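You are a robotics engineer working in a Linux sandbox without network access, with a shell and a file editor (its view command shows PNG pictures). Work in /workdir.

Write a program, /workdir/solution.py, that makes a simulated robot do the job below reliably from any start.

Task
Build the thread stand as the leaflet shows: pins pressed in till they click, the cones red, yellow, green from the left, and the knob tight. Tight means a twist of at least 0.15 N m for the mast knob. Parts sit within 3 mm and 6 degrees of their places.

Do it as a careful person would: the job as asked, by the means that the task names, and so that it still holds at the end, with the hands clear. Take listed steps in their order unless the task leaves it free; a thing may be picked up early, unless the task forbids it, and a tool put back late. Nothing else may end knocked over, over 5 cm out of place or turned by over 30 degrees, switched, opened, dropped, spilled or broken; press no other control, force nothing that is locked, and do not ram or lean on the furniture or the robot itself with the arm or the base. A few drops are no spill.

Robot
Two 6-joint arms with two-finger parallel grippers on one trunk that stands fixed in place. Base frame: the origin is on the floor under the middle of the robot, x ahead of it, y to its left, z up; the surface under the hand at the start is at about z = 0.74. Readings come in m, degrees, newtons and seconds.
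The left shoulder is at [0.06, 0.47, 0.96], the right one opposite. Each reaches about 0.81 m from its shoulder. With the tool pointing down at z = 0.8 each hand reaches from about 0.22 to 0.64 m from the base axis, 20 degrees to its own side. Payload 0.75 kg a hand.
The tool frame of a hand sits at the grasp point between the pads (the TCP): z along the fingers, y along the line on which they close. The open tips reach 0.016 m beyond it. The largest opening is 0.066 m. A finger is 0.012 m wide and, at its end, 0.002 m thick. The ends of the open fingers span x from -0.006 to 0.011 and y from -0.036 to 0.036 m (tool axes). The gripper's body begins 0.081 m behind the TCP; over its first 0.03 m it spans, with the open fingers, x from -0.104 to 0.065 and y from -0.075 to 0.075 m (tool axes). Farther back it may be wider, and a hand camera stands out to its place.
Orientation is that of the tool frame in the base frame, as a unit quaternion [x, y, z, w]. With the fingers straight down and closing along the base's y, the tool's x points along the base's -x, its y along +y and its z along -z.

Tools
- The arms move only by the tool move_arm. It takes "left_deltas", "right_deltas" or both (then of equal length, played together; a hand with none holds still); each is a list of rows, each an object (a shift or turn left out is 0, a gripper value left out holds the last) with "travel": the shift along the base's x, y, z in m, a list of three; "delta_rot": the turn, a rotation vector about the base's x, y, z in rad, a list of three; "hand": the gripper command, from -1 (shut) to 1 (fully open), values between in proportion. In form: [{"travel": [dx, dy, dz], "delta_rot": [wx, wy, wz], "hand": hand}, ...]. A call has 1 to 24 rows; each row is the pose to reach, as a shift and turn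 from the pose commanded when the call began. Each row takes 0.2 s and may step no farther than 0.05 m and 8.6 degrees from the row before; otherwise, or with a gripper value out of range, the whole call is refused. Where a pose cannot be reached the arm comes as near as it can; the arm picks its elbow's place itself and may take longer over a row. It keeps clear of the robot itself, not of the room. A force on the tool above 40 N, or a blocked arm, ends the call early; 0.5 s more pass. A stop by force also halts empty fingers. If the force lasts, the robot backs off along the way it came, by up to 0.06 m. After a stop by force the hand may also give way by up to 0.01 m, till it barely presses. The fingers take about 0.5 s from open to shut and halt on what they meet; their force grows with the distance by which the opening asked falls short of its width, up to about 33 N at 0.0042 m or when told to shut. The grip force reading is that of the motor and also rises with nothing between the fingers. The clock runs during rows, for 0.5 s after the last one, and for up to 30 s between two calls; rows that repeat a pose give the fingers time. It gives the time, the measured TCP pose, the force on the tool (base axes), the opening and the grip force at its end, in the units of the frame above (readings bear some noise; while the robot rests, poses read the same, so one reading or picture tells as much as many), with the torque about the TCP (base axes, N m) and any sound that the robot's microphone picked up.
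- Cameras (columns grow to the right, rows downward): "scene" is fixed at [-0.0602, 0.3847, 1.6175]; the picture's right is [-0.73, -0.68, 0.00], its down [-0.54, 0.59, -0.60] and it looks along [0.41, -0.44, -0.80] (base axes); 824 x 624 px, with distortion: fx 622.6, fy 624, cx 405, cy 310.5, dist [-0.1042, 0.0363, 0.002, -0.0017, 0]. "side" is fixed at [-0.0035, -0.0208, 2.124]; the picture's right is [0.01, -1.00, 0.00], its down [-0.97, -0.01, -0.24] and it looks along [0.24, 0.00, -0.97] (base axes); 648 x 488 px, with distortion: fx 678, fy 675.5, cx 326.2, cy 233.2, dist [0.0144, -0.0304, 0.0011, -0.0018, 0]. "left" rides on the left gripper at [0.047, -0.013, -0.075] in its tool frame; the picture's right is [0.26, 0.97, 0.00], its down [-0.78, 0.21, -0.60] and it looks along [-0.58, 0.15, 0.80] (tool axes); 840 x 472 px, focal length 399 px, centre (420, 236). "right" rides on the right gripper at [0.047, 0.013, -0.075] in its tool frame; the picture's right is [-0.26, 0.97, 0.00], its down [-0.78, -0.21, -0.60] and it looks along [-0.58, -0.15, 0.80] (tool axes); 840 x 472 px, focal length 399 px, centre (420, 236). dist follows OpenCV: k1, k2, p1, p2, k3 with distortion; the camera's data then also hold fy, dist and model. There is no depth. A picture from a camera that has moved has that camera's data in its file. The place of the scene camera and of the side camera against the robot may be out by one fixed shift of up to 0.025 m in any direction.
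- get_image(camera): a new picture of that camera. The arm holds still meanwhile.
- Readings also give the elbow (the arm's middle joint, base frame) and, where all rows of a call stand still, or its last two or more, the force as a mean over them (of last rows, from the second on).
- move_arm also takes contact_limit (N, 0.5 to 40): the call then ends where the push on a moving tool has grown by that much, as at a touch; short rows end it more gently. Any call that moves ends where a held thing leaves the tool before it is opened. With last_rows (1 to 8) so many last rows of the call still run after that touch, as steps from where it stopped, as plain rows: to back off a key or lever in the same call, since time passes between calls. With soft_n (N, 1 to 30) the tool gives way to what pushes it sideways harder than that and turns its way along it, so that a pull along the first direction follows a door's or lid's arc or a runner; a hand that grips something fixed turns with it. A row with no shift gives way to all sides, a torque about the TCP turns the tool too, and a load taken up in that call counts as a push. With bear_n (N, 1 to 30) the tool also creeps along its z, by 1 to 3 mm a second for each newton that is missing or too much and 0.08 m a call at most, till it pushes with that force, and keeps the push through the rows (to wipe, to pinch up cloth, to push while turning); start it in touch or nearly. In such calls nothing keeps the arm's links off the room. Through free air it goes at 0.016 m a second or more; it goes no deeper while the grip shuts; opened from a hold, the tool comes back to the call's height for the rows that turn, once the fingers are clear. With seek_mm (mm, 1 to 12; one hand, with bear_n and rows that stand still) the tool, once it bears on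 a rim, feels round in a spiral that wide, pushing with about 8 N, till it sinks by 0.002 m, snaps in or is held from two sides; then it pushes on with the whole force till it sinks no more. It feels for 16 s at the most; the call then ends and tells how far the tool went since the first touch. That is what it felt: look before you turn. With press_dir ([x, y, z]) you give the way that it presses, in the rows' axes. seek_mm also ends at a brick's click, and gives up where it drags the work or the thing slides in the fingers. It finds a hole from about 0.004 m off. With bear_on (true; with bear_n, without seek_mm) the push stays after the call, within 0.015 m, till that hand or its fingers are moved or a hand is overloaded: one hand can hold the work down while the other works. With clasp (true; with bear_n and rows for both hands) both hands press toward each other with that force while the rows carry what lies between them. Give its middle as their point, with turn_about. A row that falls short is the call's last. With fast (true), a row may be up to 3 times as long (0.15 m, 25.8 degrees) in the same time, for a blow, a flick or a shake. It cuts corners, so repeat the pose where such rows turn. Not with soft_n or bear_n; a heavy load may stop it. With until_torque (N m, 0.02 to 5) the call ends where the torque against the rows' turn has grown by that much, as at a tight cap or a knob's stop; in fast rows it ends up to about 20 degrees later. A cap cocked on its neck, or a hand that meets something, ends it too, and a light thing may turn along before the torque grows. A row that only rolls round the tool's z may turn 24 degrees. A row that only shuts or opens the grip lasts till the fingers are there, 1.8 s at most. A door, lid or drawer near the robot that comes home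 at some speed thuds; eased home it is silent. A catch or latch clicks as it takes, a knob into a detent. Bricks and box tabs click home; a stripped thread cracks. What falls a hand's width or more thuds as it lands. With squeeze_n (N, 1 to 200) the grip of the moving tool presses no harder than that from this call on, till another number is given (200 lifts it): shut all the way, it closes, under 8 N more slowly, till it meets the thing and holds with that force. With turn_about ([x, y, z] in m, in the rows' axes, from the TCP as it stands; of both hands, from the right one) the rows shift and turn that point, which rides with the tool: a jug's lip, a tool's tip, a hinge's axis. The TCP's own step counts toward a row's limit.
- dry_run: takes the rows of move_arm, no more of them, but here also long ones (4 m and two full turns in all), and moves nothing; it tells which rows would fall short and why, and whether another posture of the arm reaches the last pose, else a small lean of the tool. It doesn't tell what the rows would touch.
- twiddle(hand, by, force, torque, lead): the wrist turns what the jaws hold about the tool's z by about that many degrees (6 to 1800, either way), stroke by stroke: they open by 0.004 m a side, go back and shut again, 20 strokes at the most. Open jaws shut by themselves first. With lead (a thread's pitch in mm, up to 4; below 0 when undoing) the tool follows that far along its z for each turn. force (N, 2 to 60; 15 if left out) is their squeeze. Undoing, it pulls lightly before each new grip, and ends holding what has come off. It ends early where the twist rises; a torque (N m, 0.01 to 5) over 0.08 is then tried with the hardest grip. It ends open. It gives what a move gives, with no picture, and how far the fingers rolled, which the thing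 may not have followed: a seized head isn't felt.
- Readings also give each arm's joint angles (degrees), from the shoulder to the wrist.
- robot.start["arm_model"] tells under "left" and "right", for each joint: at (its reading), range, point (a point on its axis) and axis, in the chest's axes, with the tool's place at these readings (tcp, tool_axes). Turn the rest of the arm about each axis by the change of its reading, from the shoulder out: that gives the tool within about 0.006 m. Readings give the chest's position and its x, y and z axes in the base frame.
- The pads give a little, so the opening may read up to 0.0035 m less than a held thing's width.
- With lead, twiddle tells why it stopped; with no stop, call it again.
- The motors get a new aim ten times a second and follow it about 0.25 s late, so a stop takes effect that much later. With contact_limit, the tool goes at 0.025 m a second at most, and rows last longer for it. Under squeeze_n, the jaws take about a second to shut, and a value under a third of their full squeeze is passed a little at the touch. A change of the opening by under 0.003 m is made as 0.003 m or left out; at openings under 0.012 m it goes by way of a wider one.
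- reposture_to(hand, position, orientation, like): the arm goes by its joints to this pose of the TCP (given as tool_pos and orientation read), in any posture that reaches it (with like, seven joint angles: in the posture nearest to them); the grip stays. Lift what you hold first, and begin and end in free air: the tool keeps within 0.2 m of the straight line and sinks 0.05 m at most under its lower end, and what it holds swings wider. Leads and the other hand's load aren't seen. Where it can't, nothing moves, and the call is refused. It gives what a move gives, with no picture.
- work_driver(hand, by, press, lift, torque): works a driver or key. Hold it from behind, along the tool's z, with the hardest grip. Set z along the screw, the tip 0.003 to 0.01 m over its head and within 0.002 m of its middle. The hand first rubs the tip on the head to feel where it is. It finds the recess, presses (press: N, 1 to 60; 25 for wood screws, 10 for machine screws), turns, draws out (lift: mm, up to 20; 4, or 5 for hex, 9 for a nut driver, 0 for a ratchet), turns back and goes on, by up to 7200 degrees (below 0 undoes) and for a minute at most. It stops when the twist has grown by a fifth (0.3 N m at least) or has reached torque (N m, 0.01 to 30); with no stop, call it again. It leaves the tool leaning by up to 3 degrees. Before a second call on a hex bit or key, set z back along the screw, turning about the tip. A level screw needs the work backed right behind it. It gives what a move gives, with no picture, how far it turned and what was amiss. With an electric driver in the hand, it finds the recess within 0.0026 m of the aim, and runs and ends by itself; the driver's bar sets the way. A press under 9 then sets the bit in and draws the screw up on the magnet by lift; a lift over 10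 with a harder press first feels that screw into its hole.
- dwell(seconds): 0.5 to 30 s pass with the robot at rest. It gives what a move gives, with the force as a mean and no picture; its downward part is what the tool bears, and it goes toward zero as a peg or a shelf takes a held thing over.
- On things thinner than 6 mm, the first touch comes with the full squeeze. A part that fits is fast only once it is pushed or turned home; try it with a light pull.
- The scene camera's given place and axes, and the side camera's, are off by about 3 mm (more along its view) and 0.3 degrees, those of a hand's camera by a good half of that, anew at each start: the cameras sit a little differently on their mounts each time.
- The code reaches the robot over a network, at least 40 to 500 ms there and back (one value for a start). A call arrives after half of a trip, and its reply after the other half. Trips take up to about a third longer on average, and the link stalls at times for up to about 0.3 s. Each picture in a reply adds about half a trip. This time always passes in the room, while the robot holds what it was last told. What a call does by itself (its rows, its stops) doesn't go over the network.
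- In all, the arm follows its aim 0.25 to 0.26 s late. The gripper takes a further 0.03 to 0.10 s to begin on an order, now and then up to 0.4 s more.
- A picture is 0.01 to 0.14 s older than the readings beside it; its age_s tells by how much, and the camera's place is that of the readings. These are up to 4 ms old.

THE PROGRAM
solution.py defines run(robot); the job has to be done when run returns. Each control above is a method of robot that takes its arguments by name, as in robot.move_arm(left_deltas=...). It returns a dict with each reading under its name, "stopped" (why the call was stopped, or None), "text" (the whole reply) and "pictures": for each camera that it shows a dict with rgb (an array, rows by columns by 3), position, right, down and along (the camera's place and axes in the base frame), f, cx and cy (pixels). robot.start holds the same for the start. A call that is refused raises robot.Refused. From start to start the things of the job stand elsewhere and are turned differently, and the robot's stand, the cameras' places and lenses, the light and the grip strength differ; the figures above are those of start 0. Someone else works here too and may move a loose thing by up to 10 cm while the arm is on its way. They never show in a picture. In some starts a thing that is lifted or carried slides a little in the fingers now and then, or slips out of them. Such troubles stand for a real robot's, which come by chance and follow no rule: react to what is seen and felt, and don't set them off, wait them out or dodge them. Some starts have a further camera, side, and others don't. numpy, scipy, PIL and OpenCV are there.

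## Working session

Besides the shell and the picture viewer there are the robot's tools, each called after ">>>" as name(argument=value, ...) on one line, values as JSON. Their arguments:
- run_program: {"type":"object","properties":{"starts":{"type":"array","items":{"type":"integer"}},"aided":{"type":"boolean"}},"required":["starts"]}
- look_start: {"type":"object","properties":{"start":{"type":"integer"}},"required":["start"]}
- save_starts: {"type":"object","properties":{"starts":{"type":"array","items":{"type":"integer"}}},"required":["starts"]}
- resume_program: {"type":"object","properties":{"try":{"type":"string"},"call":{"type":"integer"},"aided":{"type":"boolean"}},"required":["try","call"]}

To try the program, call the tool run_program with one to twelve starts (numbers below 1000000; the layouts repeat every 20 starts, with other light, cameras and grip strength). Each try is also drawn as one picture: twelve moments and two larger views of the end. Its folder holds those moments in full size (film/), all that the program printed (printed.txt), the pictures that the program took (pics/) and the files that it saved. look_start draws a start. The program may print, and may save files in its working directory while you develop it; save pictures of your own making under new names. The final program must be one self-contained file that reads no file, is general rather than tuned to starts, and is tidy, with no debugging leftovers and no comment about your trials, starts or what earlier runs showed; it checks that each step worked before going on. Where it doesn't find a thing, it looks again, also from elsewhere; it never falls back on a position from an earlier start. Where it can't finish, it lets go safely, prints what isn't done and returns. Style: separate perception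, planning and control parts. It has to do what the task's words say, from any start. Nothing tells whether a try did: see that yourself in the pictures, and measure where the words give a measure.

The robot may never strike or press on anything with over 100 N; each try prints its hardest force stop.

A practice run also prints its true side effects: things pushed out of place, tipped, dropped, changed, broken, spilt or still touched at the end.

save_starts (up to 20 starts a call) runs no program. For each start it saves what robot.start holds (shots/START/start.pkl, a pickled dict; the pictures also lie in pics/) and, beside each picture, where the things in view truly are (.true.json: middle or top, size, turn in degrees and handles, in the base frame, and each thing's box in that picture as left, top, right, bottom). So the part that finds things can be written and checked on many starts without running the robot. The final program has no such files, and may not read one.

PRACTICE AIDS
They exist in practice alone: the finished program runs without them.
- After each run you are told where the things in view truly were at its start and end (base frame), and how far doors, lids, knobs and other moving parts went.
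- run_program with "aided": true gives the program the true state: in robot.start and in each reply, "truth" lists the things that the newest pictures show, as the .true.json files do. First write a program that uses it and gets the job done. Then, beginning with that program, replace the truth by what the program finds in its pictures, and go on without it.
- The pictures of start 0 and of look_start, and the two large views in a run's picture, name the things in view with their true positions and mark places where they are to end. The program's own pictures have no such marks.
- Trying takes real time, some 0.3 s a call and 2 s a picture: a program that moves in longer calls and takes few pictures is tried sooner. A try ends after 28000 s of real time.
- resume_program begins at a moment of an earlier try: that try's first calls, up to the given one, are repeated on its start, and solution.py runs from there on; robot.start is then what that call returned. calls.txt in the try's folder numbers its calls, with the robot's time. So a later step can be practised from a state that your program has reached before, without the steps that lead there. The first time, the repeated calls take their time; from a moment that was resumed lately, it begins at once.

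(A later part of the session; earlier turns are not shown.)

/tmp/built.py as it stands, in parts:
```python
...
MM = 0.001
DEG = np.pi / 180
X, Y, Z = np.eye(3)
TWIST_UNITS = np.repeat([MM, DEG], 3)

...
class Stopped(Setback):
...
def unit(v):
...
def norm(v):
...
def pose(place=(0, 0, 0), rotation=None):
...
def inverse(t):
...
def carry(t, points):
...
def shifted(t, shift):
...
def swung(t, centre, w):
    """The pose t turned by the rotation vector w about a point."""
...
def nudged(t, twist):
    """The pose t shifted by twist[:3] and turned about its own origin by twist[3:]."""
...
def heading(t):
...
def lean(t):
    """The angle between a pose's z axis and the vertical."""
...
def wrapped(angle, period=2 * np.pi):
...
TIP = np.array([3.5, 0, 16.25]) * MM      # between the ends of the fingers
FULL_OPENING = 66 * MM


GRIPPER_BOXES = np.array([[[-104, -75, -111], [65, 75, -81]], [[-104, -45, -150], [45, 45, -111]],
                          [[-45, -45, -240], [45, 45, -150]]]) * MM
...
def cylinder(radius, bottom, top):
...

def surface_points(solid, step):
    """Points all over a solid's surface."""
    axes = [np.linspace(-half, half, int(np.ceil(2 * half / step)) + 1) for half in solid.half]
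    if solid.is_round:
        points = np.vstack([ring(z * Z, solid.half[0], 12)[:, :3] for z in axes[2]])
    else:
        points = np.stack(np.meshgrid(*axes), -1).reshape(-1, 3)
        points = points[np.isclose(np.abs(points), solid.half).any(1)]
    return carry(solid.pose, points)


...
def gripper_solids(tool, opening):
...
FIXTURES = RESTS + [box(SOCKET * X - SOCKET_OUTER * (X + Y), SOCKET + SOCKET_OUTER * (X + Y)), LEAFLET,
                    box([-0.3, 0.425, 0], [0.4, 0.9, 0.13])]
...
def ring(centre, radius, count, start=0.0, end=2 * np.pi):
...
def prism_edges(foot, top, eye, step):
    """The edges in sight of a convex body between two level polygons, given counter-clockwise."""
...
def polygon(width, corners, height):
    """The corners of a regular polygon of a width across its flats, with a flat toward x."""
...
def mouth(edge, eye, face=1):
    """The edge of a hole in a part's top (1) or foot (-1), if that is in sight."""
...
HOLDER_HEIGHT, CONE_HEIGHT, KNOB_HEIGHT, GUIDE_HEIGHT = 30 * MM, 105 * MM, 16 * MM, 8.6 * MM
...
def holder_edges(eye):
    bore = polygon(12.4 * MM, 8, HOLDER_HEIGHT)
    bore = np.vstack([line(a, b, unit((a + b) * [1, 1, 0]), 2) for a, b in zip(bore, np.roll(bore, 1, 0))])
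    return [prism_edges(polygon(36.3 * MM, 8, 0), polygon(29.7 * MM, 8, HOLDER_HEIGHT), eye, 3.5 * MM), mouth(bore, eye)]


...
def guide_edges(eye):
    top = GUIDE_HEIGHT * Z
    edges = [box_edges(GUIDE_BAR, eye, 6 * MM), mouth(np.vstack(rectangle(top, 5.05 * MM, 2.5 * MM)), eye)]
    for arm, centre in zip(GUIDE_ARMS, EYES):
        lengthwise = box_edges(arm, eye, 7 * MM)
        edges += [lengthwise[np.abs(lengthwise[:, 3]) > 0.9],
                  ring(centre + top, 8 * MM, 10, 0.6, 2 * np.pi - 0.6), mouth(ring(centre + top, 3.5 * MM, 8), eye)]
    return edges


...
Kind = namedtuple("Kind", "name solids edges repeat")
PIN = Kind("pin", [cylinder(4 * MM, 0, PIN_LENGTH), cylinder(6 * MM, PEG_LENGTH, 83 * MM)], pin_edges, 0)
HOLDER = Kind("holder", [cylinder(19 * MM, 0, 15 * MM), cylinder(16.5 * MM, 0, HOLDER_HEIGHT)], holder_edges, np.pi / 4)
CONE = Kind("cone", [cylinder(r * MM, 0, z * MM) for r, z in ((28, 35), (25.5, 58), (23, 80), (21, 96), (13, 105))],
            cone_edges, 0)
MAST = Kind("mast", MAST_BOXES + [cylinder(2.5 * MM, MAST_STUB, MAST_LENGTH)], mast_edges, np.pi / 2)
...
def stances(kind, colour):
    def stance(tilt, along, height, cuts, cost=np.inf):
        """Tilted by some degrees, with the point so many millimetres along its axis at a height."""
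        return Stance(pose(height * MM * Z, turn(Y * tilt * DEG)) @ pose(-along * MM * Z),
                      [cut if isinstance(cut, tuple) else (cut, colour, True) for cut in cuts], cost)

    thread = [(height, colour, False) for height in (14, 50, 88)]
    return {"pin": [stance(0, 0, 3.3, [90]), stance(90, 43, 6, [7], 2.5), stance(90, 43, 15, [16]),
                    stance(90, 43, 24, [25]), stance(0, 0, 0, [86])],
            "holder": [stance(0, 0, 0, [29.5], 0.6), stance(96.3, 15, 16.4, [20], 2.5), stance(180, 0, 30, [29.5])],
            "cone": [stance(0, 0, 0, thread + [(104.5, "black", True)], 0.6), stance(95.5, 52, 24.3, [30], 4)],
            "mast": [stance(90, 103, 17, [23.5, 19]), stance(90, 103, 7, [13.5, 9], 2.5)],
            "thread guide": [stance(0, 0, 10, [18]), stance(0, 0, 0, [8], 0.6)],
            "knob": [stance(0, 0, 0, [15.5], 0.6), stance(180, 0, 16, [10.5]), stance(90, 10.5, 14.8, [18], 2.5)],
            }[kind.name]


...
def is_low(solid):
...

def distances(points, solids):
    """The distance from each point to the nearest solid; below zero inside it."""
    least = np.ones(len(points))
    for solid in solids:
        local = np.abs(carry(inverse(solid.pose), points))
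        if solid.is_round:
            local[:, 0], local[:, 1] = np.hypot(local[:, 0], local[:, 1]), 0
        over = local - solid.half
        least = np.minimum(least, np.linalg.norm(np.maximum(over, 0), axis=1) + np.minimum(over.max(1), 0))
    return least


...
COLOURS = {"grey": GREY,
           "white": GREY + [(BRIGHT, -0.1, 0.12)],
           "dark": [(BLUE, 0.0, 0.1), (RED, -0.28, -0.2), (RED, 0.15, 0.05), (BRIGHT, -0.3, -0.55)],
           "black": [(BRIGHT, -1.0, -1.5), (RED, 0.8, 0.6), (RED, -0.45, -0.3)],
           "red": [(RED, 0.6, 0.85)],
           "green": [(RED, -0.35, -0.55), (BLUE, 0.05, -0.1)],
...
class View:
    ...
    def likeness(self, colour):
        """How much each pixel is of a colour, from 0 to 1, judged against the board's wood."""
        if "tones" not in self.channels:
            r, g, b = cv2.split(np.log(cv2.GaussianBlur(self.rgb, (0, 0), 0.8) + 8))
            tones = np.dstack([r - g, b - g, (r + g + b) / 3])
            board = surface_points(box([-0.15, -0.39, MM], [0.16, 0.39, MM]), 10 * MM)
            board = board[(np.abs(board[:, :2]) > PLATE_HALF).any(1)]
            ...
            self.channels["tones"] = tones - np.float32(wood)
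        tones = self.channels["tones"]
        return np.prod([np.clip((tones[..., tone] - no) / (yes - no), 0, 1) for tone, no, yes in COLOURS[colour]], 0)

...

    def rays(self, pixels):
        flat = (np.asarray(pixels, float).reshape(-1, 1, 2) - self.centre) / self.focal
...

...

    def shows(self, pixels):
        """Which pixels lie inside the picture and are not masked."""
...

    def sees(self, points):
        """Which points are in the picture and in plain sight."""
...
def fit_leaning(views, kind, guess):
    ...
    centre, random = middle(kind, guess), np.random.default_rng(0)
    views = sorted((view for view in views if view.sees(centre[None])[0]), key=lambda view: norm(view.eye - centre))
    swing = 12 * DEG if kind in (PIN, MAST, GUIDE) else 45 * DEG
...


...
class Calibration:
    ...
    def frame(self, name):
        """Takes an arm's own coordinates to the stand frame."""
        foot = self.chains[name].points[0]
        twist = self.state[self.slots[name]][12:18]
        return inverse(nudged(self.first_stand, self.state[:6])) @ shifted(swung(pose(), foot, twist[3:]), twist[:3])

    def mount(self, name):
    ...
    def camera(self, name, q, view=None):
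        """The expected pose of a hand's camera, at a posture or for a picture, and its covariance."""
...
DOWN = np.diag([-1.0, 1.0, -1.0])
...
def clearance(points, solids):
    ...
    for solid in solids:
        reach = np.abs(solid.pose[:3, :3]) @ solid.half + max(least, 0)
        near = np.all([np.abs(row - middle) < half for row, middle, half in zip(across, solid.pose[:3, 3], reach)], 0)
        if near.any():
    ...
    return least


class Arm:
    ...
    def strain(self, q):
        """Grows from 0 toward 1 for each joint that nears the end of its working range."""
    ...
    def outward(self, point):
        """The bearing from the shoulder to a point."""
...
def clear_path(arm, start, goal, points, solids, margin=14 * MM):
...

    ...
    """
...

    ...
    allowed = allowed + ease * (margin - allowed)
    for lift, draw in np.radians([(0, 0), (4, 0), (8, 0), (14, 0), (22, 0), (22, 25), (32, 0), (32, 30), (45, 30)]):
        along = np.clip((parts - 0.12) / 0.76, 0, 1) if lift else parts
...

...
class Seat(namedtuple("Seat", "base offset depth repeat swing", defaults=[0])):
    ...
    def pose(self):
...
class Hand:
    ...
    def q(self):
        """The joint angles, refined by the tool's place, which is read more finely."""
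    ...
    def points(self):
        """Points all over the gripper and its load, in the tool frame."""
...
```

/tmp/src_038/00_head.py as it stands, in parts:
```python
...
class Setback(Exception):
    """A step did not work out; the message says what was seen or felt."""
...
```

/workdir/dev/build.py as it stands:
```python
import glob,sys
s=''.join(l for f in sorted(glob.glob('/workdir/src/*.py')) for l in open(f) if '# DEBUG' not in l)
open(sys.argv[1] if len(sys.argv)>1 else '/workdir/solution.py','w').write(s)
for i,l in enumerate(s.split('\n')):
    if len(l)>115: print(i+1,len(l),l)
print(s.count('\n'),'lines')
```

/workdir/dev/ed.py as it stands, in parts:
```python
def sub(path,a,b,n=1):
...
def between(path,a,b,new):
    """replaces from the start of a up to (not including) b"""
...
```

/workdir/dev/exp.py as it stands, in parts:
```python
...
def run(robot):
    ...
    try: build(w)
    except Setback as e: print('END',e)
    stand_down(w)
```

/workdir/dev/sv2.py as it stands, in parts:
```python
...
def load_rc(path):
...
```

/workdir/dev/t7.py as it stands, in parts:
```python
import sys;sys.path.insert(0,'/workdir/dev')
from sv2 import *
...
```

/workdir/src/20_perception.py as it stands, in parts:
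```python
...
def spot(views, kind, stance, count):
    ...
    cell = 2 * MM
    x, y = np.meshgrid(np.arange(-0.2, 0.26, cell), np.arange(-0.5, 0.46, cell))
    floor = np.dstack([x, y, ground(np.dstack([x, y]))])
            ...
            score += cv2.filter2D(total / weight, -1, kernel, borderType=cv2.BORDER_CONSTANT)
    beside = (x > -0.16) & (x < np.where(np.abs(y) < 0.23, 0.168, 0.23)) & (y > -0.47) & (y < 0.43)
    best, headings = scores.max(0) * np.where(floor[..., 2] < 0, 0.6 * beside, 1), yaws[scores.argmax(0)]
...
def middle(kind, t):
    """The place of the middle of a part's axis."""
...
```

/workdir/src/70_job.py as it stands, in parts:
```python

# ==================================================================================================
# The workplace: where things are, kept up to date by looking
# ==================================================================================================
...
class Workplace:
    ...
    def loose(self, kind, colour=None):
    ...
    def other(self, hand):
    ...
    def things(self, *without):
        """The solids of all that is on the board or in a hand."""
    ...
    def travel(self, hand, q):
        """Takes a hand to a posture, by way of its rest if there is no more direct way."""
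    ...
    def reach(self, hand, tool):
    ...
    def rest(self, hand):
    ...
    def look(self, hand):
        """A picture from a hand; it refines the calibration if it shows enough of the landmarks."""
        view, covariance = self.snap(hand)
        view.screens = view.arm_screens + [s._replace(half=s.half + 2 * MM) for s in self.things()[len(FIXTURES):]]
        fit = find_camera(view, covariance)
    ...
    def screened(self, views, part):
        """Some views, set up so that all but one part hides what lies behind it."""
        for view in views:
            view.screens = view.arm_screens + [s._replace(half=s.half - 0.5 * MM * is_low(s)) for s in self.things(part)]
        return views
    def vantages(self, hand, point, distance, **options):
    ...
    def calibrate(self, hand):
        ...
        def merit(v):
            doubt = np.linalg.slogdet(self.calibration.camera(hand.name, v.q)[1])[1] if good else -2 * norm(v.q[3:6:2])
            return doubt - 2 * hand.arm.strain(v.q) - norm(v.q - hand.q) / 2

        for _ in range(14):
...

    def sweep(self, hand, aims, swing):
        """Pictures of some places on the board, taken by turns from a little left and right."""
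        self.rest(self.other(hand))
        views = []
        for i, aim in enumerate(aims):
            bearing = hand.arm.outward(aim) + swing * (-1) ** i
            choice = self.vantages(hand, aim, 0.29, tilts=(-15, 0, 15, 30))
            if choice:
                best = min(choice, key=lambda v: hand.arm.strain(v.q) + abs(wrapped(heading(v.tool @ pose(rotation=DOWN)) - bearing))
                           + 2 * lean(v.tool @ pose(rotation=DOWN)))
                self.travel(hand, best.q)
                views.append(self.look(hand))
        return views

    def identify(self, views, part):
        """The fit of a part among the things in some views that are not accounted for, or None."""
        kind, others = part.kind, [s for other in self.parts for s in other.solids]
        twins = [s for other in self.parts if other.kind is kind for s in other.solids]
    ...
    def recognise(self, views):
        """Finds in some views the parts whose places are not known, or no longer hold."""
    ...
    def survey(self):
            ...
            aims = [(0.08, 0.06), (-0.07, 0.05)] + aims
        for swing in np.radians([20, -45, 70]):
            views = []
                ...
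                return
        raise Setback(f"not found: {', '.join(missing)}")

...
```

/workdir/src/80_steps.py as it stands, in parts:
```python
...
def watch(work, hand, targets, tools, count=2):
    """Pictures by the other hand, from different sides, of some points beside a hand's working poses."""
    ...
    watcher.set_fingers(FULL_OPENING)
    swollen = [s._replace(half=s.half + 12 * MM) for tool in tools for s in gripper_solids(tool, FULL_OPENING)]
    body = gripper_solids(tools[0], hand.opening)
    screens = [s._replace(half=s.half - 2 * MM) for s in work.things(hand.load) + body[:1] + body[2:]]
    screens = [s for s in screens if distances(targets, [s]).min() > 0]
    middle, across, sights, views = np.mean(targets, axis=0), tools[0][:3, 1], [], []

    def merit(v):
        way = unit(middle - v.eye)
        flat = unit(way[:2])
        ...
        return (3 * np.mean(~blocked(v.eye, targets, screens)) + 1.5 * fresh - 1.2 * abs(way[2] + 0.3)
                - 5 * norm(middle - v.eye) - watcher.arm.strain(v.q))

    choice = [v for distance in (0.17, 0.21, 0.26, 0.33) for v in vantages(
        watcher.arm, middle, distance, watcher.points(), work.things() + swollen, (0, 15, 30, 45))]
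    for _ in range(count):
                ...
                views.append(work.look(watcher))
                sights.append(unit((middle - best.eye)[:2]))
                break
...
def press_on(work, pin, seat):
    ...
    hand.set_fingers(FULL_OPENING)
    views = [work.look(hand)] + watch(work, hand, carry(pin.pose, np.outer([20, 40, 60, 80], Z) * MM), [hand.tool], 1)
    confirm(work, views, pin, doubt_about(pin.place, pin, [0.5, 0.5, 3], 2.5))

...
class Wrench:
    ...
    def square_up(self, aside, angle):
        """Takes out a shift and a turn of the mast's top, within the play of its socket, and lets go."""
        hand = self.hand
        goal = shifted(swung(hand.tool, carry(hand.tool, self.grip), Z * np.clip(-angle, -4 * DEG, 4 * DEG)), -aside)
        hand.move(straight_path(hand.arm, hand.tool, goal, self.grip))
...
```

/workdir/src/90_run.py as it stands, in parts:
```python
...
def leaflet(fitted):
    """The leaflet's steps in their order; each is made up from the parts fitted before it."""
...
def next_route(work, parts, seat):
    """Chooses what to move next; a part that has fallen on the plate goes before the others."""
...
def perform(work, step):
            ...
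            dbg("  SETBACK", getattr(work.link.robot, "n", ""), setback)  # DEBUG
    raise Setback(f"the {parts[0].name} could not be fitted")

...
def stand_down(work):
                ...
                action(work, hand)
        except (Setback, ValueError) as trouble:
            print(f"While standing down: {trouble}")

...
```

```bash
cd /workdir; cat > /tmp/e.py <<'EOF'
import sys;sys.path.insert(0,'/workdir/dev')
from ed import *
sub('10_kit.py','''    return [prism_edges(polygon(36.3 * MM, 8, 0), polygon(29.7 * MM, 8, HOLDER_HEIGHT), eye, 3.5 * MM), mouth(bore, eye)]''',
'''    foot, top = polygon(36.3 * MM, 8, 0), polygon(29.7 * MM, 8, HOLDER_HEIGHT)
    return [prism_edges(foot, top, eye, 3.5 * MM), mouth(bore, eye)]''')
sub('10_kit.py','''        edges += [lengthwise[np.abs(lengthwise[:, 3]) > 0.9],
                  ring(centre + top, 8 * MM, 10, 0.6, 2 * np.pi - 0.6), mouth(ring(centre + top, 3.5 * MM, 8), eye)]''',
'''        edges += [lengthwise[np.abs(lengthwise[:, 3]) > 0.9], ring(centre + top, 8 * MM, 10, 0.6, 2 * np.pi - 0.6),
                  mouth(ring(centre + top, 3.5 * MM, 8), eye)]''')
sub('10_kit.py','''HOLDER = Kind("holder", [cylinder(19 * MM, 0, 15 * MM), cylinder(16.5 * MM, 0, HOLDER_HEIGHT)], holder_edges, np.pi / 4)
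CONE = Kind("cone", [cylinder(r * MM, 0, z * MM) for r, z in ((28, 35), (25.5, 58), (23, 80), (21, 96), (13, 105))],
            cone_edges, 0)''','''HOLDER = Kind("holder", stepped((19, 15), (16.5, 30)), holder_edges, np.pi / 4)
CONE = Kind("cone", stepped((28, 35), (25.5, 58), (23, 80), (21, 96), (13, 105)), cone_edges, 0)''')
sub('10_kit.py','''def surface_points(''','''def stepped(*steps):
    """Cylinders on one foot, each by its radius and height in millimetres."""
    return [cylinder(radius * MM, 0, height * MM) for radius, height in steps]


def surface_points(''')
sub('10_kit.py','''stance(96.3, 15, 16.4, [20], 2.5), stance(180, 0, 30, [29.5])],''','''stance(96.3, 15, 16.4, [20], 2.5),
                       stance(180, 0, 30, [29.5])],''')
sub('10_kit.py','''FULL_OPENING = 66 * MM


GRIPPER_BOXES''','''FULL_OPENING = 66 * MM
GRIPPER_BOXES''')
sub('20_perception.py','''        tones = self.channels["tones"]
        return np.prod([np.clip((tones[..., tone] - no) / (yes - no), 0, 1) for tone, no, yes in COLOURS[colour]], 0)''',
'''        limits = [(self.channels["tones"][..., tone] - no) / (yes - no) for tone, no, yes in COLOURS[colour]]
        return np.clip(limits, 0, 1).prod(0)''')
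sub('20_perception.py','''    views = sorted((view for view in views if view.sees(centre[None])[0]), key=lambda view: norm(view.eye - centre))''',
'''    views = [view for view in views if view.sees(centre[None])[0]]
    views.sort(key=lambda view: norm(view.eye - centre))''')
sub('30_calibration.py','''        foot = self.chains[name].points[0]
        twist = self.state[self.slots[name]][12:18]
        return inverse(nudged(self.first_stand, self.state[:6])) @ shifted(swung(pose(), foot, twist[3:]), twist[:3])''',
'''        twist = self.state[self.slots[name]][12:18]
        foot = shifted(swung(pose(), self.chains[name].points[0], twist[3:]), twist[:3])
        return inverse(nudged(self.first_stand, self.state[:6])) @ foot''')
sub('40_planning.py','''        reach = np.abs(solid.pose[:3, :3]) @ solid.half + max(least, 0)
        near = np.all([np.abs(row - middle) < half for row, middle, half in zip(across, solid.pose[:3, 3], reach)], 0)''',
'''        centre, reach = solid.pose[:3, 3], np.abs(solid.pose[:3, :3]) @ solid.half + max(least, 0)
        near = np.all([np.abs(across[axis] - centre[axis]) < reach[axis] for axis in range(3)], 0)''')
sub('40_planning.py','''    for lift, draw in np.radians([(0, 0), (4, 0), (8, 0), (14, 0), (22, 0), (22, 25), (32, 0), (32, 30), (45, 30)]):''',
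'''    detours = np.radians([(0, 0), (4, 0), (8, 0), (14, 0), (22, 0), (22, 25), (32, 0), (32, 30), (45, 30)])
    for lift, draw in detours:''')
sub('70_job.py','''        for view in views:
            view.screens = view.arm_screens + [s._replace(half=s.half - 0.5 * MM * is_low(s)) for s in self.things(part)]''',
'''        screens = [swollen(solid, -0.5 * MM * is_low(solid)) for solid in self.things(part)]
        for view in views:
            view.screens = view.arm_screens + screens''')
sub('70_job.py','[s._replace(half=s.half + 2 * MM) for s in self.things()[len(FIXTURES):]]','[swollen(solid, 2 * MM) for solid in self.things()[len(FIXTURES):]]')
sub('10_kit.py','''def distances(points''','''def swollen(solid, margin):
    return solid._replace(half=solid.half + margin)


def distances(points''')
sub('80_steps.py','''    swollen = [s._replace(half=s.half + 12 * MM) for tool in tools for s in gripper_solids(tool, FULL_OPENING)]''','''    in_use = [swollen(solid, 12 * MM) for tool in tools for solid in gripper_solids(tool, FULL_OPENING)]''')
sub('80_steps.py','''[s._replace(half=s.half - 2 * MM) for s in work.things(hand.load) + body[:1] + body[2:]]
    screens = [s for s in screens if distances(targets, [s]).min() > 0]
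    middle, across,''','''[swollen(solid, -2 * MM) for solid in work.things(hand.load) + body[:1] + body[2:]]
    screens = [solid for solid in screens if distances(targets, [solid]).min() > 0]
    centre, across,''')
sub('80_steps.py','unit(middle - v.eye)','unit(centre - v.eye)');sub('80_steps.py','norm(middle - v.eye)','norm(centre - v.eye)')
sub('80_steps.py','watcher.arm, middle, distance, watcher.points(), work.things() + swollen','watcher.arm, centre, distance, watcher.points(), work.things() + in_use')
sub('80_steps.py','unit((middle - best.eye)[:2])','unit((centre - best.eye)[:2])')
sub('70_job.py','''            doubt = np.linalg.slogdet(self.calibration.camera(hand.name, v.q)[1])[1] if good else -2 * norm(v.q[3:6:2])
            return doubt - 2 * hand.arm.strain(v.q) - norm(v.q - hand.q) / 2''','''            doubt = np.linalg.slogdet(self.calibration.camera(hand.name, v.q)[1])[1]
            worth = doubt if good else -2 * norm(v.q[3:6:2])              # the first one with a straight wrist
            return worth - 2 * hand.arm.strain(v.q) - norm(v.q - hand.q) / 2''')
between('70_job.py','    def sweep(self','    def identify(','''    def sweep(self, hand, aims, swing):
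        """Pictures of some places on the board, taken by turns from a little left and right."""
        def cost(v, bearing):
            upright = v.tool @ pose(rotation=DOWN)
            return hand.arm.strain(v.q) + abs(wrapped(heading(upright) - bearing)) + 2 * lean(upright)

        self.rest(self.other(hand))
        views = []
        for i, aim in enumerate(aims):
            bearing = hand.arm.outward(aim) + swing * (-1) ** i
            choice = self.vantages(hand, aim, 0.29, tilts=(-15, 0, 15, 30))
            if choice:
                self.travel(hand, min(choice, key=lambda v: cost(v, bearing)).q)
                views.append(self.look(hand))
        return views

''')
sub('80_steps.py','''    views = [work.look(hand)] + watch(work, hand, carry(pin.pose, np.outer([20, 40, 60, 80], Z) * MM), [hand.tool], 1)
''','''    targets = carry(pin.pose, np.outer([20, 40, 60, 80], Z) * MM)
    views = [work.look(hand)] + watch(work, hand, targets, [hand.tool], 1)
''')
sub('80_steps.py','''        hand = self.hand
        goal = shifted(swung(hand.tool, carry(hand.tool, self.grip), Z * np.clip(-angle, -4 * DEG, 4 * DEG)), -aside)''',
'''        hand, back = self.hand, np.clip(-angle, -4 * DEG, 4 * DEG)
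        goal = shifted(swung(hand.tool, carry(hand.tool, self.grip), back * Z), -aside)''')
EOF
python /tmp/e.py; python dev/build.py /tmp/built.py; python - <<'EOF'
import ast,builtins,re
s=open('/tmp/built.py').read();t=ast.parse(s)
defs={n.name for n in ast.walk(t) if isinstance(n,(ast.FunctionDef,ast.ClassDef))}|{n.id for n in ast.walk(t) if isinstance(n,ast.Name) and isinstance(n.ctx,ast.Store)}|{n.arg for n in ast.walk(t) if isinstance(n,ast.arg)}|{(a.asname or a.name) for n in ast.walk(t) if isinstance(n,(ast.Import,ast.ImportFrom)) for a in n.names}|{n.name for n in ast.walk(t) if isinstance(n,ast.ExceptHandler)}
print('undefined',{n.id for n in ast.walk(t) if isinstance(n,ast.Name)}-defs-set(dir(builtins)))
print('unused',[d for d in defs if d and len(re.findall(r'\b'+d+r'\b',s))==1])
EOF
cat > dev/faults.py <<'EOF'
FAULTS={21:{0:(20,10),9:(20,10),10:(20,10),11:(30,30)},22:{1:(15,3),3:(40,80),9:(50,25)},23:{0:(15,3),8:(30,20),10:(50,30)},
24:{0:(5,0),5:(20,0),6:(30,0)},25:{1:(30,0),4:(60,20),11:(20,0)},26:{2:(0,0),7:(60,10),10:(0,0)}}
EOF
```

```text
2372 lines
undefined set()
unused ['TWIST_UNITS', 'on_level']
```

```bash
cd /workdir; cat > /tmp/e.py <<'EOF'
import sys;sys.path.insert(0,'/workdir/dev')
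from ed import *
sub('00_head.py','TWIST_UNITS = np.repeat([MM, DEG], 3)','TWIST_UNITS = np.repeat([MM, DEG], 3)  # DEBUG')
between('20_perception.py','    def rays(self','    def shows(','')
EOF
python /tmp/e.py; grep -n "rays\|on_level" src/*.py; python dev/build.py /tmp/built.py; cat solution.py
```

```text
2361 lines
exec(open('/workdir/dev/exp.py').read())
```

>>> run_program(starts=[21,22,23,24,25,26], aided=true)

```text
start 21: the program ran to its end; ended at 2064 s after 1193 calls; force stops 0; side effects: none; picture: runs/039_start21/film.png
truly, at the start (base frame, m): cone holder middle [0.383, -0.179, 0.764], turned 46.0 degrees; serger cone middle [0.377, 0.23, 0.801], turned 69.0 degrees; cone holder middle [0.345, -0.24, 0.764], turned -90.0 degrees; serger cone middle [0.42, 0.357, 0.801], turned -14.0 degrees; cone holder middle [0.345, -0.31, 0.764], turned -90.0 degrees; serger cone middle [0.264, 0.259, 0.801], turned -84.0 degrees; square mast middle [0.43, -0.238, 0.766], turned 0.0 degrees; thread guide middle [0.509, -0.235, 0.763], turned 90.0 degrees; spool pin middle [0.27, -0.17, 0.795], turned -90.0 degrees; spool pin middle [0.27, -0.23, 0.795], turned -90.0 degrees; spool pin middle [0.27, -0.29, 0.795], turned -90.0 degrees; mast knob middle [0.343, 0.333, 0.757], turned 59.0 degrees; stand base middle [0.372, 0.03, 0.772], turned -90.0 degrees; cone stand board middle [0.38, 0.03, 0.751], turned -90.0 degrees; thread stand leaflet middle [0.625, 0.03, 0.883], turned -90.0 degrees
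truly, at the end (base frame, m): cone holder middle [0.352, 0.03, 0.78], turned 102.0 degrees; serger cone middle [0.353, 0.114, 0.817], turned 53.0 degrees; cone holder middle [0.353, 0.115, 0.78], turned -105.0 degrees; serger cone middle [0.352, 0.031, 0.817], turned -59.0 degrees; cone holder middle [0.352, -0.054, 0.78], turned -69.0 degrees; serger cone middle [0.351, -0.054, 0.817], turned -38.0 degrees; square mast middle [0.415, 0.03, 0.868], turned -92.0 degrees; thread guide middle [0.386, 0.03, 0.954], turned -91.0 degrees; spool pin middle [0.352, -0.055, 0.798], turned 57.0 degrees; spool pin middle [0.352, 0.115, 0.798], turned -153.0 degrees; spool pin middle [0.352, 0.03, 0.798], turned 14.0 degrees; mast knob middle [0.415, 0.03, 0.967], turned 180.0 degrees; orange t-shirt middle [0.371, 0.576, 0.777], its own corners (two of the hem, then the upper outer ends) [[0.375, 0.497, 0.746], [0.367, 0.569, 0.746], [0.469, 0.625, 0.746], [0.294, 0.521, 0.746]], the middle of its top edge [0.394, 0.66, 0.75], 20% lying open; dryer basket middle [0.38, 0.573, 0.785], turned 0.0 degrees
Setback: injected drop
Setback: injected drop
Setback: injected drop
Setback: injected drop
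The thread stand is built.

start 22: the program ran to its end; ended at 2179 s after 1176 calls; force stops 0; side effects: none; picture: runs/039_start22/film.png
truly, at the start (base frame, m): cone holder middle [0.382, -0.091, 0.764], turned 100.0 degrees; serger cone middle [0.468, 0.26, 0.801], turned 82.0 degrees; cone holder middle [0.303, -0.29, 0.764], turned 126.0 degrees; serger cone middle [0.485, 0.384, 0.801], turned 158.0 degrees; cone holder middle [0.416, -0.18, 0.764], turned -155.0 degrees; serger cone middle [0.34, 0.3, 0.801], turned -90.0 degrees; square mast middle [0.48, -0.188, 0.766], turned 1.0 degrees; thread guide middle [0.559, -0.185, 0.763], turned 90.0 degrees; spool pin middle [0.32, -0.12, 0.795], turned -90.0 degrees; spool pin middle [0.32, -0.18, 0.795], turned -90.0 degrees; spool pin middle [0.32, -0.24, 0.795], turned -90.0 degrees; mast knob middle [0.396, 0.372, 0.757], turned 105.0 degrees; stand base middle [0.422, 0.08, 0.772], turned -90.0 degrees; cone stand board middle [0.43, 0.08, 0.751], turned -90.0 degrees; thread stand leaflet middle [0.675, 0.08, 0.883], turned -90.0 degrees
truly, at the end (base frame, m): cone holder middle [0.402, -0.004, 0.78], turned 100.0 degrees; serger cone middle [0.401, 0.166, 0.817], turned 71.0 degrees; cone holder middle [0.403, 0.079, 0.78], turned 133.0 degrees; serger cone middle [0.402, 0.08, 0.817], turned 128.0 degrees; cone holder middle [0.402, 0.165, 0.78], turned -132.0 degrees; serger cone middle [0.401, -0.003, 0.817], turned 180.0 degrees; square mast middle [0.465, 0.08, 0.868], turned 90.0 degrees; thread guide middle [0.437, 0.081, 0.954], turned -93.0 degrees; spool pin middle [0.402, 0.165, 0.797], turned -15.0 degrees; spool pin middle [0.402, -0.005, 0.798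], turned -168.0 degrees; spool pin middle [0.402, 0.08, 0.798], turned -16.0 degrees; mast knob middle [0.465, 0.08, 0.967], turned 134.0 degrees; orange t-shirt middle [0.421, 0.626, 0.777], its own corners (two of the hem, then the upper outer ends) [[0.425, 0.547, 0.746], [0.417, 0.619, 0.746], [0.519, 0.675, 0.746], [0.344, 0.571, 0.746]], the middle of its top edge [0.444, 0.71, 0.75], 20% lying open; dryer basket middle [0.43, 0.623, 0.785], turned 0.0 degrees
Setback: injected drop
Setback: injected drop
Setback: injected drop
The thread stand is built.

start 23: the program ran to its end; ended at 2456 s after 1149 calls; force stops 0; side effects: none; picture: runs/039_start23/film.png
truly, at the start (base frame, m): cone holder middle [0.345, -0.17, 0.764], turned -90.0 degrees; serger cone middle [0.397, 0.246, 0.801], turned 19.0 degrees; cone holder middle [0.36, -0.229, 0.764], turned -54.0 degrees; serger cone middle [0.45, 0.33, 0.801], turned 109.0 degrees; cone holder middle [0.341, -0.337, 0.764], turned 165.0 degrees; serger cone middle [0.29, 0.25, 0.801], turned -90.0 degrees; square mast middle [0.43, -0.238, 0.766], turned 0.0 degrees; thread guide middle [0.509, -0.235, 0.763], turned 90.0 degrees; spool pin middle [0.27, -0.17, 0.795], turned -90.0 degrees; spool pin middle [0.27, -0.23, 0.795], turned -90.0 degrees; spool pin middle [0.27, -0.29, 0.795], turned -90.0 degrees; mast knob middle [0.305, 0.327, 0.757], turned 95.0 degrees; stand base middle [0.372, 0.03, 0.772], turned -90.0 degrees; cone stand board middle [0.38, 0.03, 0.751], turned -90.0 degrees; thread stand leaflet middle [0.625, 0.032, 0.883], turned -90.0 degrees
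truly, at the end (base frame, m): cone holder middle [0.353, 0.114, 0.78], turned -177.0 degrees; serger cone middle [0.353, 0.114, 0.817], turned 4.0 degrees; cone holder middle [0.352, 0.031, 0.78], turned 58.0 degrees; serger cone middle [0.352, 0.031, 0.817], turned 63.0 degrees; cone holder middle [0.352, -0.054, 0.78], turned -177.0 degrees; serger cone middle [0.353, -0.052, 0.817], turned 33.0 degrees; square mast middle [0.415, 0.03, 0.868], turned 1.0 degrees; thread guide middle [0.386, 0.031, 0.954], turned -92.0 degrees; spool pin middle [0.352, -0.055, 0.798], turned -162.0 degrees; spool pin middle [0.352, 0.115, 0.798], turned -17.0 degrees; spool pin middle [0.352, 0.03, 0.798], turned 1.0 degrees; mast knob middle [0.415, 0.03, 0.967], turned -52.0 degrees; orange t-shirt middle [0.371, 0.576, 0.777], its own corners (two of the hem, then the upper outer ends) [[0.375, 0.497, 0.746], [0.367, 0.569, 0.746], [0.469, 0.625, 0.746], [0.294, 0.521, 0.746]], the middle of its top edge [0.394, 0.66, 0.75], 20% lying open; dryer basket middle [0.38, 0.573, 0.785], turned 0.0 degrees
Setback: injected drop
Setback: injected drop
Setback: injected drop
The thread stand is built.

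start 24: the program ran to its end; ended at 2246 s after 1238 calls; force stops 0; side effects: none; picture: runs/039_start24/film.png
truly, at the start (base frame, m): cone holder middle [0.317, -0.068, 0.764], turned 83.0 degrees; serger cone middle [0.437, 0.358, 0.801], turned -32.0 degrees; cone holder middle [0.395, -0.19, 0.764], turned -90.0 degrees; serger cone middle [0.544, 0.388, 0.801], turned 28.0 degrees; cone holder middle [0.374, -0.28, 0.764], turned 124.0 degrees; serger cone middle [0.34, 0.3, 0.801], turned -90.0 degrees; square mast middle [0.48, -0.188, 0.766], turned -2.0 degrees; thread guide middle [0.559, -0.185, 0.763], turned 90.0 degrees; spool pin middle [0.32, -0.12, 0.795], turned -90.0 degrees; spool pin middle [0.32, -0.18, 0.795], turned -90.0 degrees; spool pin middle [0.32, -0.24, 0.795], turned -90.0 degrees; mast knob middle [0.33, 0.39, 0.757], turned -90.0 degrees; stand base middle [0.422, 0.08, 0.772], turned -90.0 degrees; cone stand board middle [0.43, 0.08, 0.751], turned -90.0 degrees; thread stand leaflet middle [0.675, 0.08, 0.883], turned -90.0 degrees
truly, at the end (base frame, m): cone holder middle [0.403, 0.164, 0.78], turned 91.0 degrees; serger cone middle [0.403, 0.164, 0.817], turned -62.0 degrees; cone holder middle [0.403, 0.08, 0.78], turned -135.0 degrees; serger cone middle [0.401, 0.08, 0.817], turned -2.0 degrees; cone holder middle [0.403, -0.005, 0.78], turned 12.0 degrees; serger cone middle [0.403, -0.004, 0.817], turned -60.0 degrees; square mast middle [0.465, 0.08, 0.868], turned 90.0 degrees; thread guide middle [0.436, 0.081, 0.954], turned -92.0 degrees; spool pin middle [0.402, 0.165, 0.798], turned -122.0 degrees; spool pin middle [0.402, 0.08, 0.798], turned -17.0 degrees; spool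 pin middle [0.402, -0.005, 0.798], turned -45.0 degrees; mast knob middle [0.465, 0.08, 0.967], turned 51.0 degrees; orange t-shirt middle [0.421, 0.626, 0.777], its own corners (two of the hem, then the upper outer ends) [[0.425, 0.547, 0.746], [0.417, 0.619, 0.746], [0.519, 0.675, 0.746], [0.344, 0.571, 0.746]], the middle of its top edge [0.444, 0.71, 0.75], 20% lying open; dryer basket middle [0.43, 0.623, 0.785], turned 0.0 degrees
Setback: injected drop
Setback: the holder is not where it should be
Setback: injected drop
Setback: the left arm stopped in row 6 (left hand): the held thing left the tool; the commanded pose is now the measured one
Setback: the right arm stopped in row 8 (right hand): the held thing left the tool; the commanded pose is now the measured one
Setback: the left arm stopped in row 3 (left hand): the held thing left the tool; the commanded pose is now the measured one
The thread stand is built.

start 25: the program ran to its end; ended at 1879 s after 1091 calls; force stops 0; side effects: none; picture: runs/039_start25/film.png
truly, at the start (base frame, m): cone holder middle [0.341, -0.147, 0.764], turned 38.0 degrees; serger cone middle [0.381, 0.229, 0.801], turned -113.0 degrees; cone holder middle [0.387, -0.254, 0.764], turned -177.0 degrees; serger cone middle [0.484, 0.272, 0.801], turned -139.0 degrees; cone holder middle [0.345, -0.31, 0.764], turned -90.0 degrees; serger cone middle [0.266, 0.223, 0.801], turned 42.0 degrees; square mast middle [0.43, -0.238, 0.766], turned 4.0 degrees; thread guide middle [0.509, -0.235, 0.763], turned 90.0 degrees; spool pin middle [0.27, -0.17, 0.795], turned -90.0 degrees; spool pin middle [0.27, -0.23, 0.795], turned -90.0 degrees; spool pin middle [0.27, -0.29, 0.795], turned -90.0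 degrees; mast knob middle [0.352, 0.328, 0.757], turned 153.0 degrees; stand base middle [0.372, 0.03, 0.772], turned -90.0 degrees; cone stand board middle [0.38, 0.03, 0.751], turned -90.0 degrees; thread stand leaflet middle [0.625, 0.03, 0.883], turned -90.0 degrees
truly, at the end (base frame, m): cone holder middle [0.352, -0.054, 0.78], turned 56.0 degrees; serger cone middle [0.354, 0.114, 0.817], turned -121.0 degrees; cone holder middle [0.352, 0.031, 0.78], turned -116.0 degrees; serger cone middle [0.351, 0.032, 0.817], turned -169.0 degrees; cone holder middle [0.353, 0.115, 0.78], turned -133.0 degrees; serger cone middle [0.352, -0.054, 0.817], turned -34.0 degrees; square mast middle [0.415, 0.03, 0.868], turned 0.0 degrees; thread guide middle [0.386, 0.031, 0.954], turned -90.0 degrees; spool pin middle [0.352, 0.115, 0.798], turned -155.0 degrees; spool pin middle [0.352, -0.055, 0.798], turned -88.0 degrees; spool pin middle [0.352, 0.03, 0.798], turned -133.0 degrees; mast knob middle [0.415, 0.03, 0.967], turned -99.0 degrees; orange t-shirt middle [0.371, 0.576, 0.777], its own corners (two of the hem, then the upper outer ends) [[0.375, 0.497, 0.746], [0.367, 0.569, 0.746], [0.469, 0.625, 0.746], [0.294, 0.521, 0.746]], the middle of its top edge [0.394, 0.66, 0.75], 20% lying open; dryer basket middle [0.38, 0.573, 0.785], turned 0.0 degrees
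Setback: injected drop
Setback: injected drop
Setback: injected drop
The thread stand is built.

start 26: the program ran to its end; ended at 4245 s after 1464 calls; force stops 0; side effects: none; picture: runs/039_start26/film.png
truly, at the start (base frame, m): cone holder middle [0.422, -0.105, 0.764], turned 93.0 degrees; serger cone middle [0.418, 0.356, 0.801], turned 77.0 degrees; cone holder middle [0.429, -0.186, 0.764], turned 99.0 degrees; serger cone middle [0.582, 0.382, 0.801], turned 145.0 degrees; cone holder middle [0.356, -0.29, 0.764], turned 113.0 degrees; serger cone middle [0.391, 0.281, 0.801], turned 88.0 degrees; square mast middle [0.48, -0.188, 0.766], turned -2.0 degrees; thread guide middle [0.559, -0.185, 0.763], turned 90.0 degrees; spool pin middle [0.32, -0.12, 0.795], turned -90.0 degrees; spool pin middle [0.32, -0.18, 0.795], turned -90.0 degrees; spool pin middle [0.32, -0.24, 0.795], turned -90.0 degrees; mast knob middle [0.33, 0.39, 0.757], turned -90.0 degrees; stand base middle [0.422, 0.08, 0.772], turned -90.0 degrees; cone stand board middle [0.43, 0.08, 0.751], turned -90.0 degrees; thread stand leaflet middle [0.675, 0.08, 0.883], turned -90.0 degrees
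truly, at the end (base frame, m): cone holder middle [0.402, 0.165, 0.78], turned 93.0 degrees; serger cone middle [0.402, 0.166, 0.817], turned 49.0 degrees; cone holder middle [0.403, -0.004, 0.78], turned 152.0 degrees; serger cone middle [0.673, 0.377, 0.764], turned 83.0 degrees; cone holder middle [0.403, 0.081, 0.78], turned 60.0 degrees; serger cone middle [0.391, 0.281, 0.801], turned 88.0 degrees; square mast middle [0.48, -0.188, 0.766], turned 3.0 degrees; thread guide middle [0.559, -0.185, 0.763], turned 90.0 degrees; spool pin middle [0.402, 0.165, 0.798], turned -30.0 degrees; spool pin middle [0.403, 0.081, 0.798], turned -134.0 degrees; spool pin middle [0.403, -0.004, 0.798], turned 147.0 degrees; mast knob middle [0.33, 0.39, 0.757], turned -90.0 degrees; orange t-shirt middle [0.421, 0.626, 0.777], its own corners (two of the hem, then the upper outer ends) [[0.425, 0.547, 0.746], [0.417, 0.619, 0.746], [0.519, 0.675, 0.746], [0.344, 0.571, 0.746]], the middle of its top edge [0.444, 0.71, 0.75], 20% lying open; dryer basket middle [0.43, 0.623, 0.785], turned 0.0 degrees
Setback: injected drop
Setback: the fingers closed to 0 mm on the holder
Setback: injected drop
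Setback: not found: yellow cone
Setback: not found: yellow cone
Setback: not found: yellow cone
Setback: not found: yellow cone
Setback: not found: yellow cone
Setback: not found: yellow cone
Setback: not found: yellow cone
Setback: not found: yellow cone
Setback: not found: yellow cone
Not finished, as the yellow cone could not be fitted. Not fitted: yellow cone, green cone, thread guide, mast, knob.
```

```bash
cd /workdir; python dev/final.py runs/039_start2[1-5] 2>&1 | tail -8; echo; grep -v "lower\|press \|stroke\|try\|peck\|seated" runs/039_start24/dbg.txt | grep -B4 -A3 "left the tool" | cut -c1-190; echo ======; grep -v "lower\|press \|stroke\|try" runs/039_start26/dbg.txt | grep -B5 -A4 "closed to" | cut -c1-190; grep -h "top \|arc" runs/039_start2*/dbg.txt | cut -c1-170
```

```text
   mast knob     [0.  0.  1.3] t0 y51.0
runs/039_start25
   spool pin     [-0.   0.   0.2] t0  [-0.   0.   0.2] t0  [-0.   0.   0.2] t0
   cone holder   [1.  0.  0.4] t0  [-0.   1.   0.4] t0  [-0.   1.   0.4] t0
   serger cone   [ 2.  -1.  -0.1] t0  [-1.   2.  -0.1] t0  [-0.   1.  -0.1] t0
   square mast   [-0.   0.   0.4] t0 y0.0
   thread guide  [-0.5  1.   0.6] t0 y-90.0
   mast knob     [-0.   0.   1.3] t0 y-99.0

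STEP 6 cone 619 1063.3
  fetch red cone left 0.0 0.0 [ 16.3   19.42 108.34   1.03  51.05   2.66] [41.94 28.18 89.91  0.73 60.68 -2.32] 
   sight red cone 0.83 84 [ 0.5  -0.07 -0.11 -0.07 -0.16 -0.  ] [0] s034
   width 0.0426 hold err [ 0.14  0.6   0.21 -0.19 -0.41  0.39]
  SETBACK 633 the left arm stopped in row 6 (left hand): the held thing left the tool; the commanded pose is now the measured one
   found red cone 0.94 [ 13.8  277.33   0.6 ] 0.02800822618185098 s035
  fetch red cone left 0.11 0.1 [ 16.37  24.04 101.1    1.26  61.67   2.62] [42.16 33.55 81.    0.25 72.22 -1.94] 
   sight red cone 0.87 80 [ 0.12  0.04 -0.33  0.03 -0.19 -0.  ] [0] s036
--
  fetch thread guide right 4.62 0.0 [ 30.35  50.09  65.95  -1.7   63.   116.16] [ 41.69  40.96  86.61  -1.93  51.15 -52.42] ('relay', array([   4., -256.,    0.]), array([0., 0., 1.]))
  fetch thread guide right 4.62 3.39 [ 18.87  37.4  112.32  74.54  42.29  40.05] [ 44.24  45.09  49.62  34.74  56.39 117.08] 
   sight thread guide 0.83 92 [-0.57 -0.   -0.17  0.13  0.12  0.1 ] [0] s051
   width 0.0229 hold err [ 0.81  0.67 -0.44  0.1   0.14  0.24]
  SETBACK 935 the right arm stopped in row 8 (right hand): the held thing left the tool; the commanded pose is now the measured one
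   found thread guide 0.91 [ 107.12 -268.23   10.31] 0.3939856472041593 s052
  fetch thread guide right 4.62 0.0 [ 33.02  53.12  59.93  -1.68  66.   118.71] [ 38.68  37.92  92.69  -1.92  48.08 -55.43] ('relay', array([   4., -256.,    0.]), array([0., 0., 1.]))
  fetch thread guide right 4.62 3.39 [ 18.87  37.41 112.32  74.54  42.3   40.05] [ 44.23  45.09  49.62  34.74  56.39 117.09] 
--
   sight knob 0.76 129 [-0.13 -0.72 -0.04 -0.2  -0.88  0.  ] [1, 0] s063
   sight knob 0.65 59 [ 0.38  0.02  0.2  -0.46 -0.57 -0.  ] [0] s064
   width 0.0279 hold err [ 0.7   0.67 -1.13  0.17 -0.15 -0.09]
   arc 75.0 -75.0 7.564876053746477
  SETBACK 1191 the left arm stopped in row 3 (left hand): the held thing left the tool; the commanded pose is now the measured one
   sight knob 0.59 59 [-1.03  0.26 -5.05 -0.15  0.31 -0.01] [0] s065
   width 0.0283 hold err [ 0.12 -1.46 -0.48 -0.49 -0.25  0.19]
   arc 80.0 -75.0 2.5761877920455754
======
   seated [ 0.73 -0.36  0.92  0.42  0.37  0.  ]
STEP 4 holder 430 870.4
  fetch holder right 1.17 0.77 [ 46.65  36.41  96.22 -28.34  47.14 100.23] [57.66 57.26 51.29  2.33 48.45 -4.74] 
   sight holder 0.69 69 [-0.26  0.11  0.04  0.15  0.1  -0.01] [0] s022
   width 0.0 hold err [ 0.41 -0.26 -0.86 -0.22 -0.03  0.77]
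  SETBACK 443 the fingers closed to 0 mm on the holder
   identify holder [(0.87, 0, 256)]
   found holder 0.87 [   7.21 -337.24    0.05] 0.15779910715941764 s023
  fetch holder right 1.19 0.77 [  18.11   23.85  122.38   35.85   40.69 -125.08] [57.66 57.26 51.29  2.33 48.45 -4.74] 
   sight holder 0.72 69 [-0.66  0.38 -0.1  -0.27 -0.05 -0.65] [1] s024
   arc 80.0 -45.0 7.29990622873336
   top [-0.41  2.27] -1.7 [-0.3   0.13  8.9 ] ([0.415, 0.032, 0.967], 1, 178.0) ([0.386, 0.033, 0.955], 1, -92.0)
   top [0.13 0.18] -0.5 [-0.04 -0.15  8.77] ([0.415, 0.03, 0.967], 0, 180.0) ([0.386, 0.03, 0.954], 0, -91.0)
   arc 75.0 -80.0 7.8764058806197745
   top [ 0.29 -0.1 ] -6.8 [-0.18  0.81  8.81] ([0.465, 0.08, 0.967], 0, 130.0) ([0.437, 0.083, 0.954], 0, -97.0)
   top [ 0.31 -0.45] -3.3 [-0.26  0.49  8.97] ([0.465, 0.08, 0.967], 0, 134.0) ([0.437, 0.081, 0.954], 0, -93.0)
   arc 65.0 -80.0 8.562781753721243
   top [ 0.2  -0.29] -6.7 [-0.17  0.74  8.94] ([0.415, 0.031, 0.967], 0, -56.0) ([0.386, 0.034, 0.954], 0, -97.0)
   top [ 0.64 -0.3 ] -2.4 [0.1  0.43 8.76] ([0.415, 0.03, 0.967], 0, -52.0) ([0.386, 0.031, 0.954], 0, -92.0)
   arc 75.0 -75.0 7.564876053746477
   arc 80.0 -75.0 2.5761877920455754
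   top [-0.22  0.97] -5.8 [-0.19 -0.04  9.02] ([0.465, 0.081, 0.967], 0, 48.0) ([0.436, 0.084, 0.955], 0, -96.0)
   top [0.15 0.32] -2.1 [0.14 0.18 8.78] ([0.465, 0.08, 0.967], 0, 51.0) ([0.436, 0.081, 0.954], 0, -92.0)
   arc 70.0 -80.0 7.473297410813595
   top [-0.51  1.26] -3.1 [-0.17 -0.15  8.81] ([0.415, 0.031, 0.967], 0, -101.0) ([0.386, 0.033, 0.954], 0, -93.0)
   top [-0.21  0.78] -0.3 [-0.1  -0.24  8.77] ([0.415, 0.03, 0.967], 0, -99.0) ([0.386, 0.031, 0.954], 0, -90.0)
```

```bash
cd /workdir; ls runs/039_start26/rc*.pkl | head -5; cat > /tmp/e.py <<'EOF'
import sys;sys.path.insert(0,'/workdir/dev')
from ed import *
sub('20_perception.py','np.arange(-0.2, 0.26, cell)','np.arange(-0.2, 0.36, cell)')
sub('20_perception.py','0.168, 0.23))','0.168, 0.32))')
sub('00_head.py','''# ==================================================================================================
# Geometry''','''class DeadEnd(Exception):
    """Trying again would not help."""


# ==================================================================================================
# Geometry''')
sub('70_job.py','np.radians([20, -45, 70])','np.radians([20, -45, 70, -10, 45])')
sub('70_job.py','''raise Setback(f"not found: {', '.join(missing)}")''','''raise DeadEnd(f"the {', '.join(missing)} cannot be found")''')
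sub('90_run.py','raise Setback(f"the {parts[0].name} could not be fitted")','raise DeadEnd(f"the {parts[0].name} could not be fitted")')
sub('90_run.py','''    except (Setback, ValueError) as trouble:
        missing''','''    except (DeadEnd, Setback, ValueError) as trouble:
        missing''')
sub('/workdir/dev/exp.py','except Setback as e','except (Setback,DeadEnd) as e')
EOF
python /tmp/e.py; cat > dev/t7.py <<'EOF'
import sys;sys.path.insert(0,'/workdir/dev')
from sv2 import *
import sol
sol.dump_survey=lambda *a:0
for path in sys.argv[1:]:
    w,V,T=load_rc(path)
    for p in w.parts: p.__dict__.setdefault('may_be_swapped',False)
    w.recognise(V)
    print(path,len(w.fitted),[(p.name,p.pose is not None and (np.round(sol.middle(p.kind,p.pose)/MM),round(lean(p.pose)/DEG))) for p in w.parts if p not in w.fitted])
    if any(p.pose is None for p in w.parts): continue
    i=len(w.fitted);step=list(islice(leaflet(w.fitted),i,i+1))[0]
    parts=[p for p in w.loose(step.kind,step.colour) if p.last_pose is not None];t0=time.time()
    try: next_route(w,parts,step.seat)
    except Setback as e: print(e)
    print('    time',round(time.time()-t0,1))
EOF
F=($(ls runs/039_start26/rc*.pkl | sort -V)); echo ${F[@]:0:8}; python dev/t7.py ${F[4]} | cut -c1-330 & python dev/t7.py ${F[5]} | cut -c1-330; wait
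```

```text
runs/039_start26/rc1022.pkl
runs/039_start26/rc1052.pkl
runs/039_start26/rc1078.pkl
runs/039_start26/rc1108.pkl
runs/039_start26/rc1138.pkl
runs/039_start26/rc43.pkl runs/039_start26/rc234.pkl runs/039_start26/rc474.pkl runs/039_start26/rc703.pkl runs/039_start26/rc729.pkl runs/039_start26/rc759.pkl runs/039_start26/rc789.pkl runs/039_start26/rc815.pkl
      try 0.83 241 [251.46 298.35  15.93] 25.0 True
   identify yellow cone [(0.83, 95, 241)]
   found yellow cone 0.83 [199.19 297.49  20.77] 95.28688021537974 None
runs/039_start26/rc729.pkl 7 [('yellow cone', (array([251., 298.,  16.]), 95)), ('green cone', (array([-31., 201.,  53.]), 0)), ('thread guide', (array([ 108., -265.,   14.]), 1)), ('mast', (array([  58., -269.,   17.]), 90)), ('knob', (array([-92., 311.,   7.]), 0))]
no hand can bring the yellow cone to its place
    time 38.3
      try 0.73 200 [255.81 298.46  15.46] 25.0 True
      try 0.66 198 [258.62 298.64  14.9 ] 25.0 True
      try 0.76 176 [251.36 298.28  16.33] 25.0 True
      try 0.74 176 [251.83 298.34  16.18] 25.0 True
      try 0.78 176 [251.38 298.22  16.33] 25.0 True
   identify yellow cone [(0.73, 96, 200), (0.66, 96, 198), (0.53, 96, 178), (0.76, 95, 176), (0.74, 95, 176), (0.58, 96, 158), (0.78, 95, 176)]
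   found yellow cone 0.78 [199.07 297.56  20.72] 94.80514285327595 None
runs/039_start26/rc759.pkl 7 [('yellow cone', (array([251., 298.,  16.]), 95)), ('green cone', (array([-31., 202.,  53.]), 0)), ('thread guide', (array([ 108., -265.,   14.]), 1)), ('mast', (array([  58., -268.,   17.]), 90)), ('knob', (array([-92., 311.,   8.]), 0))]
no hand can bring the yellow cone to its place
    time 41.7
```

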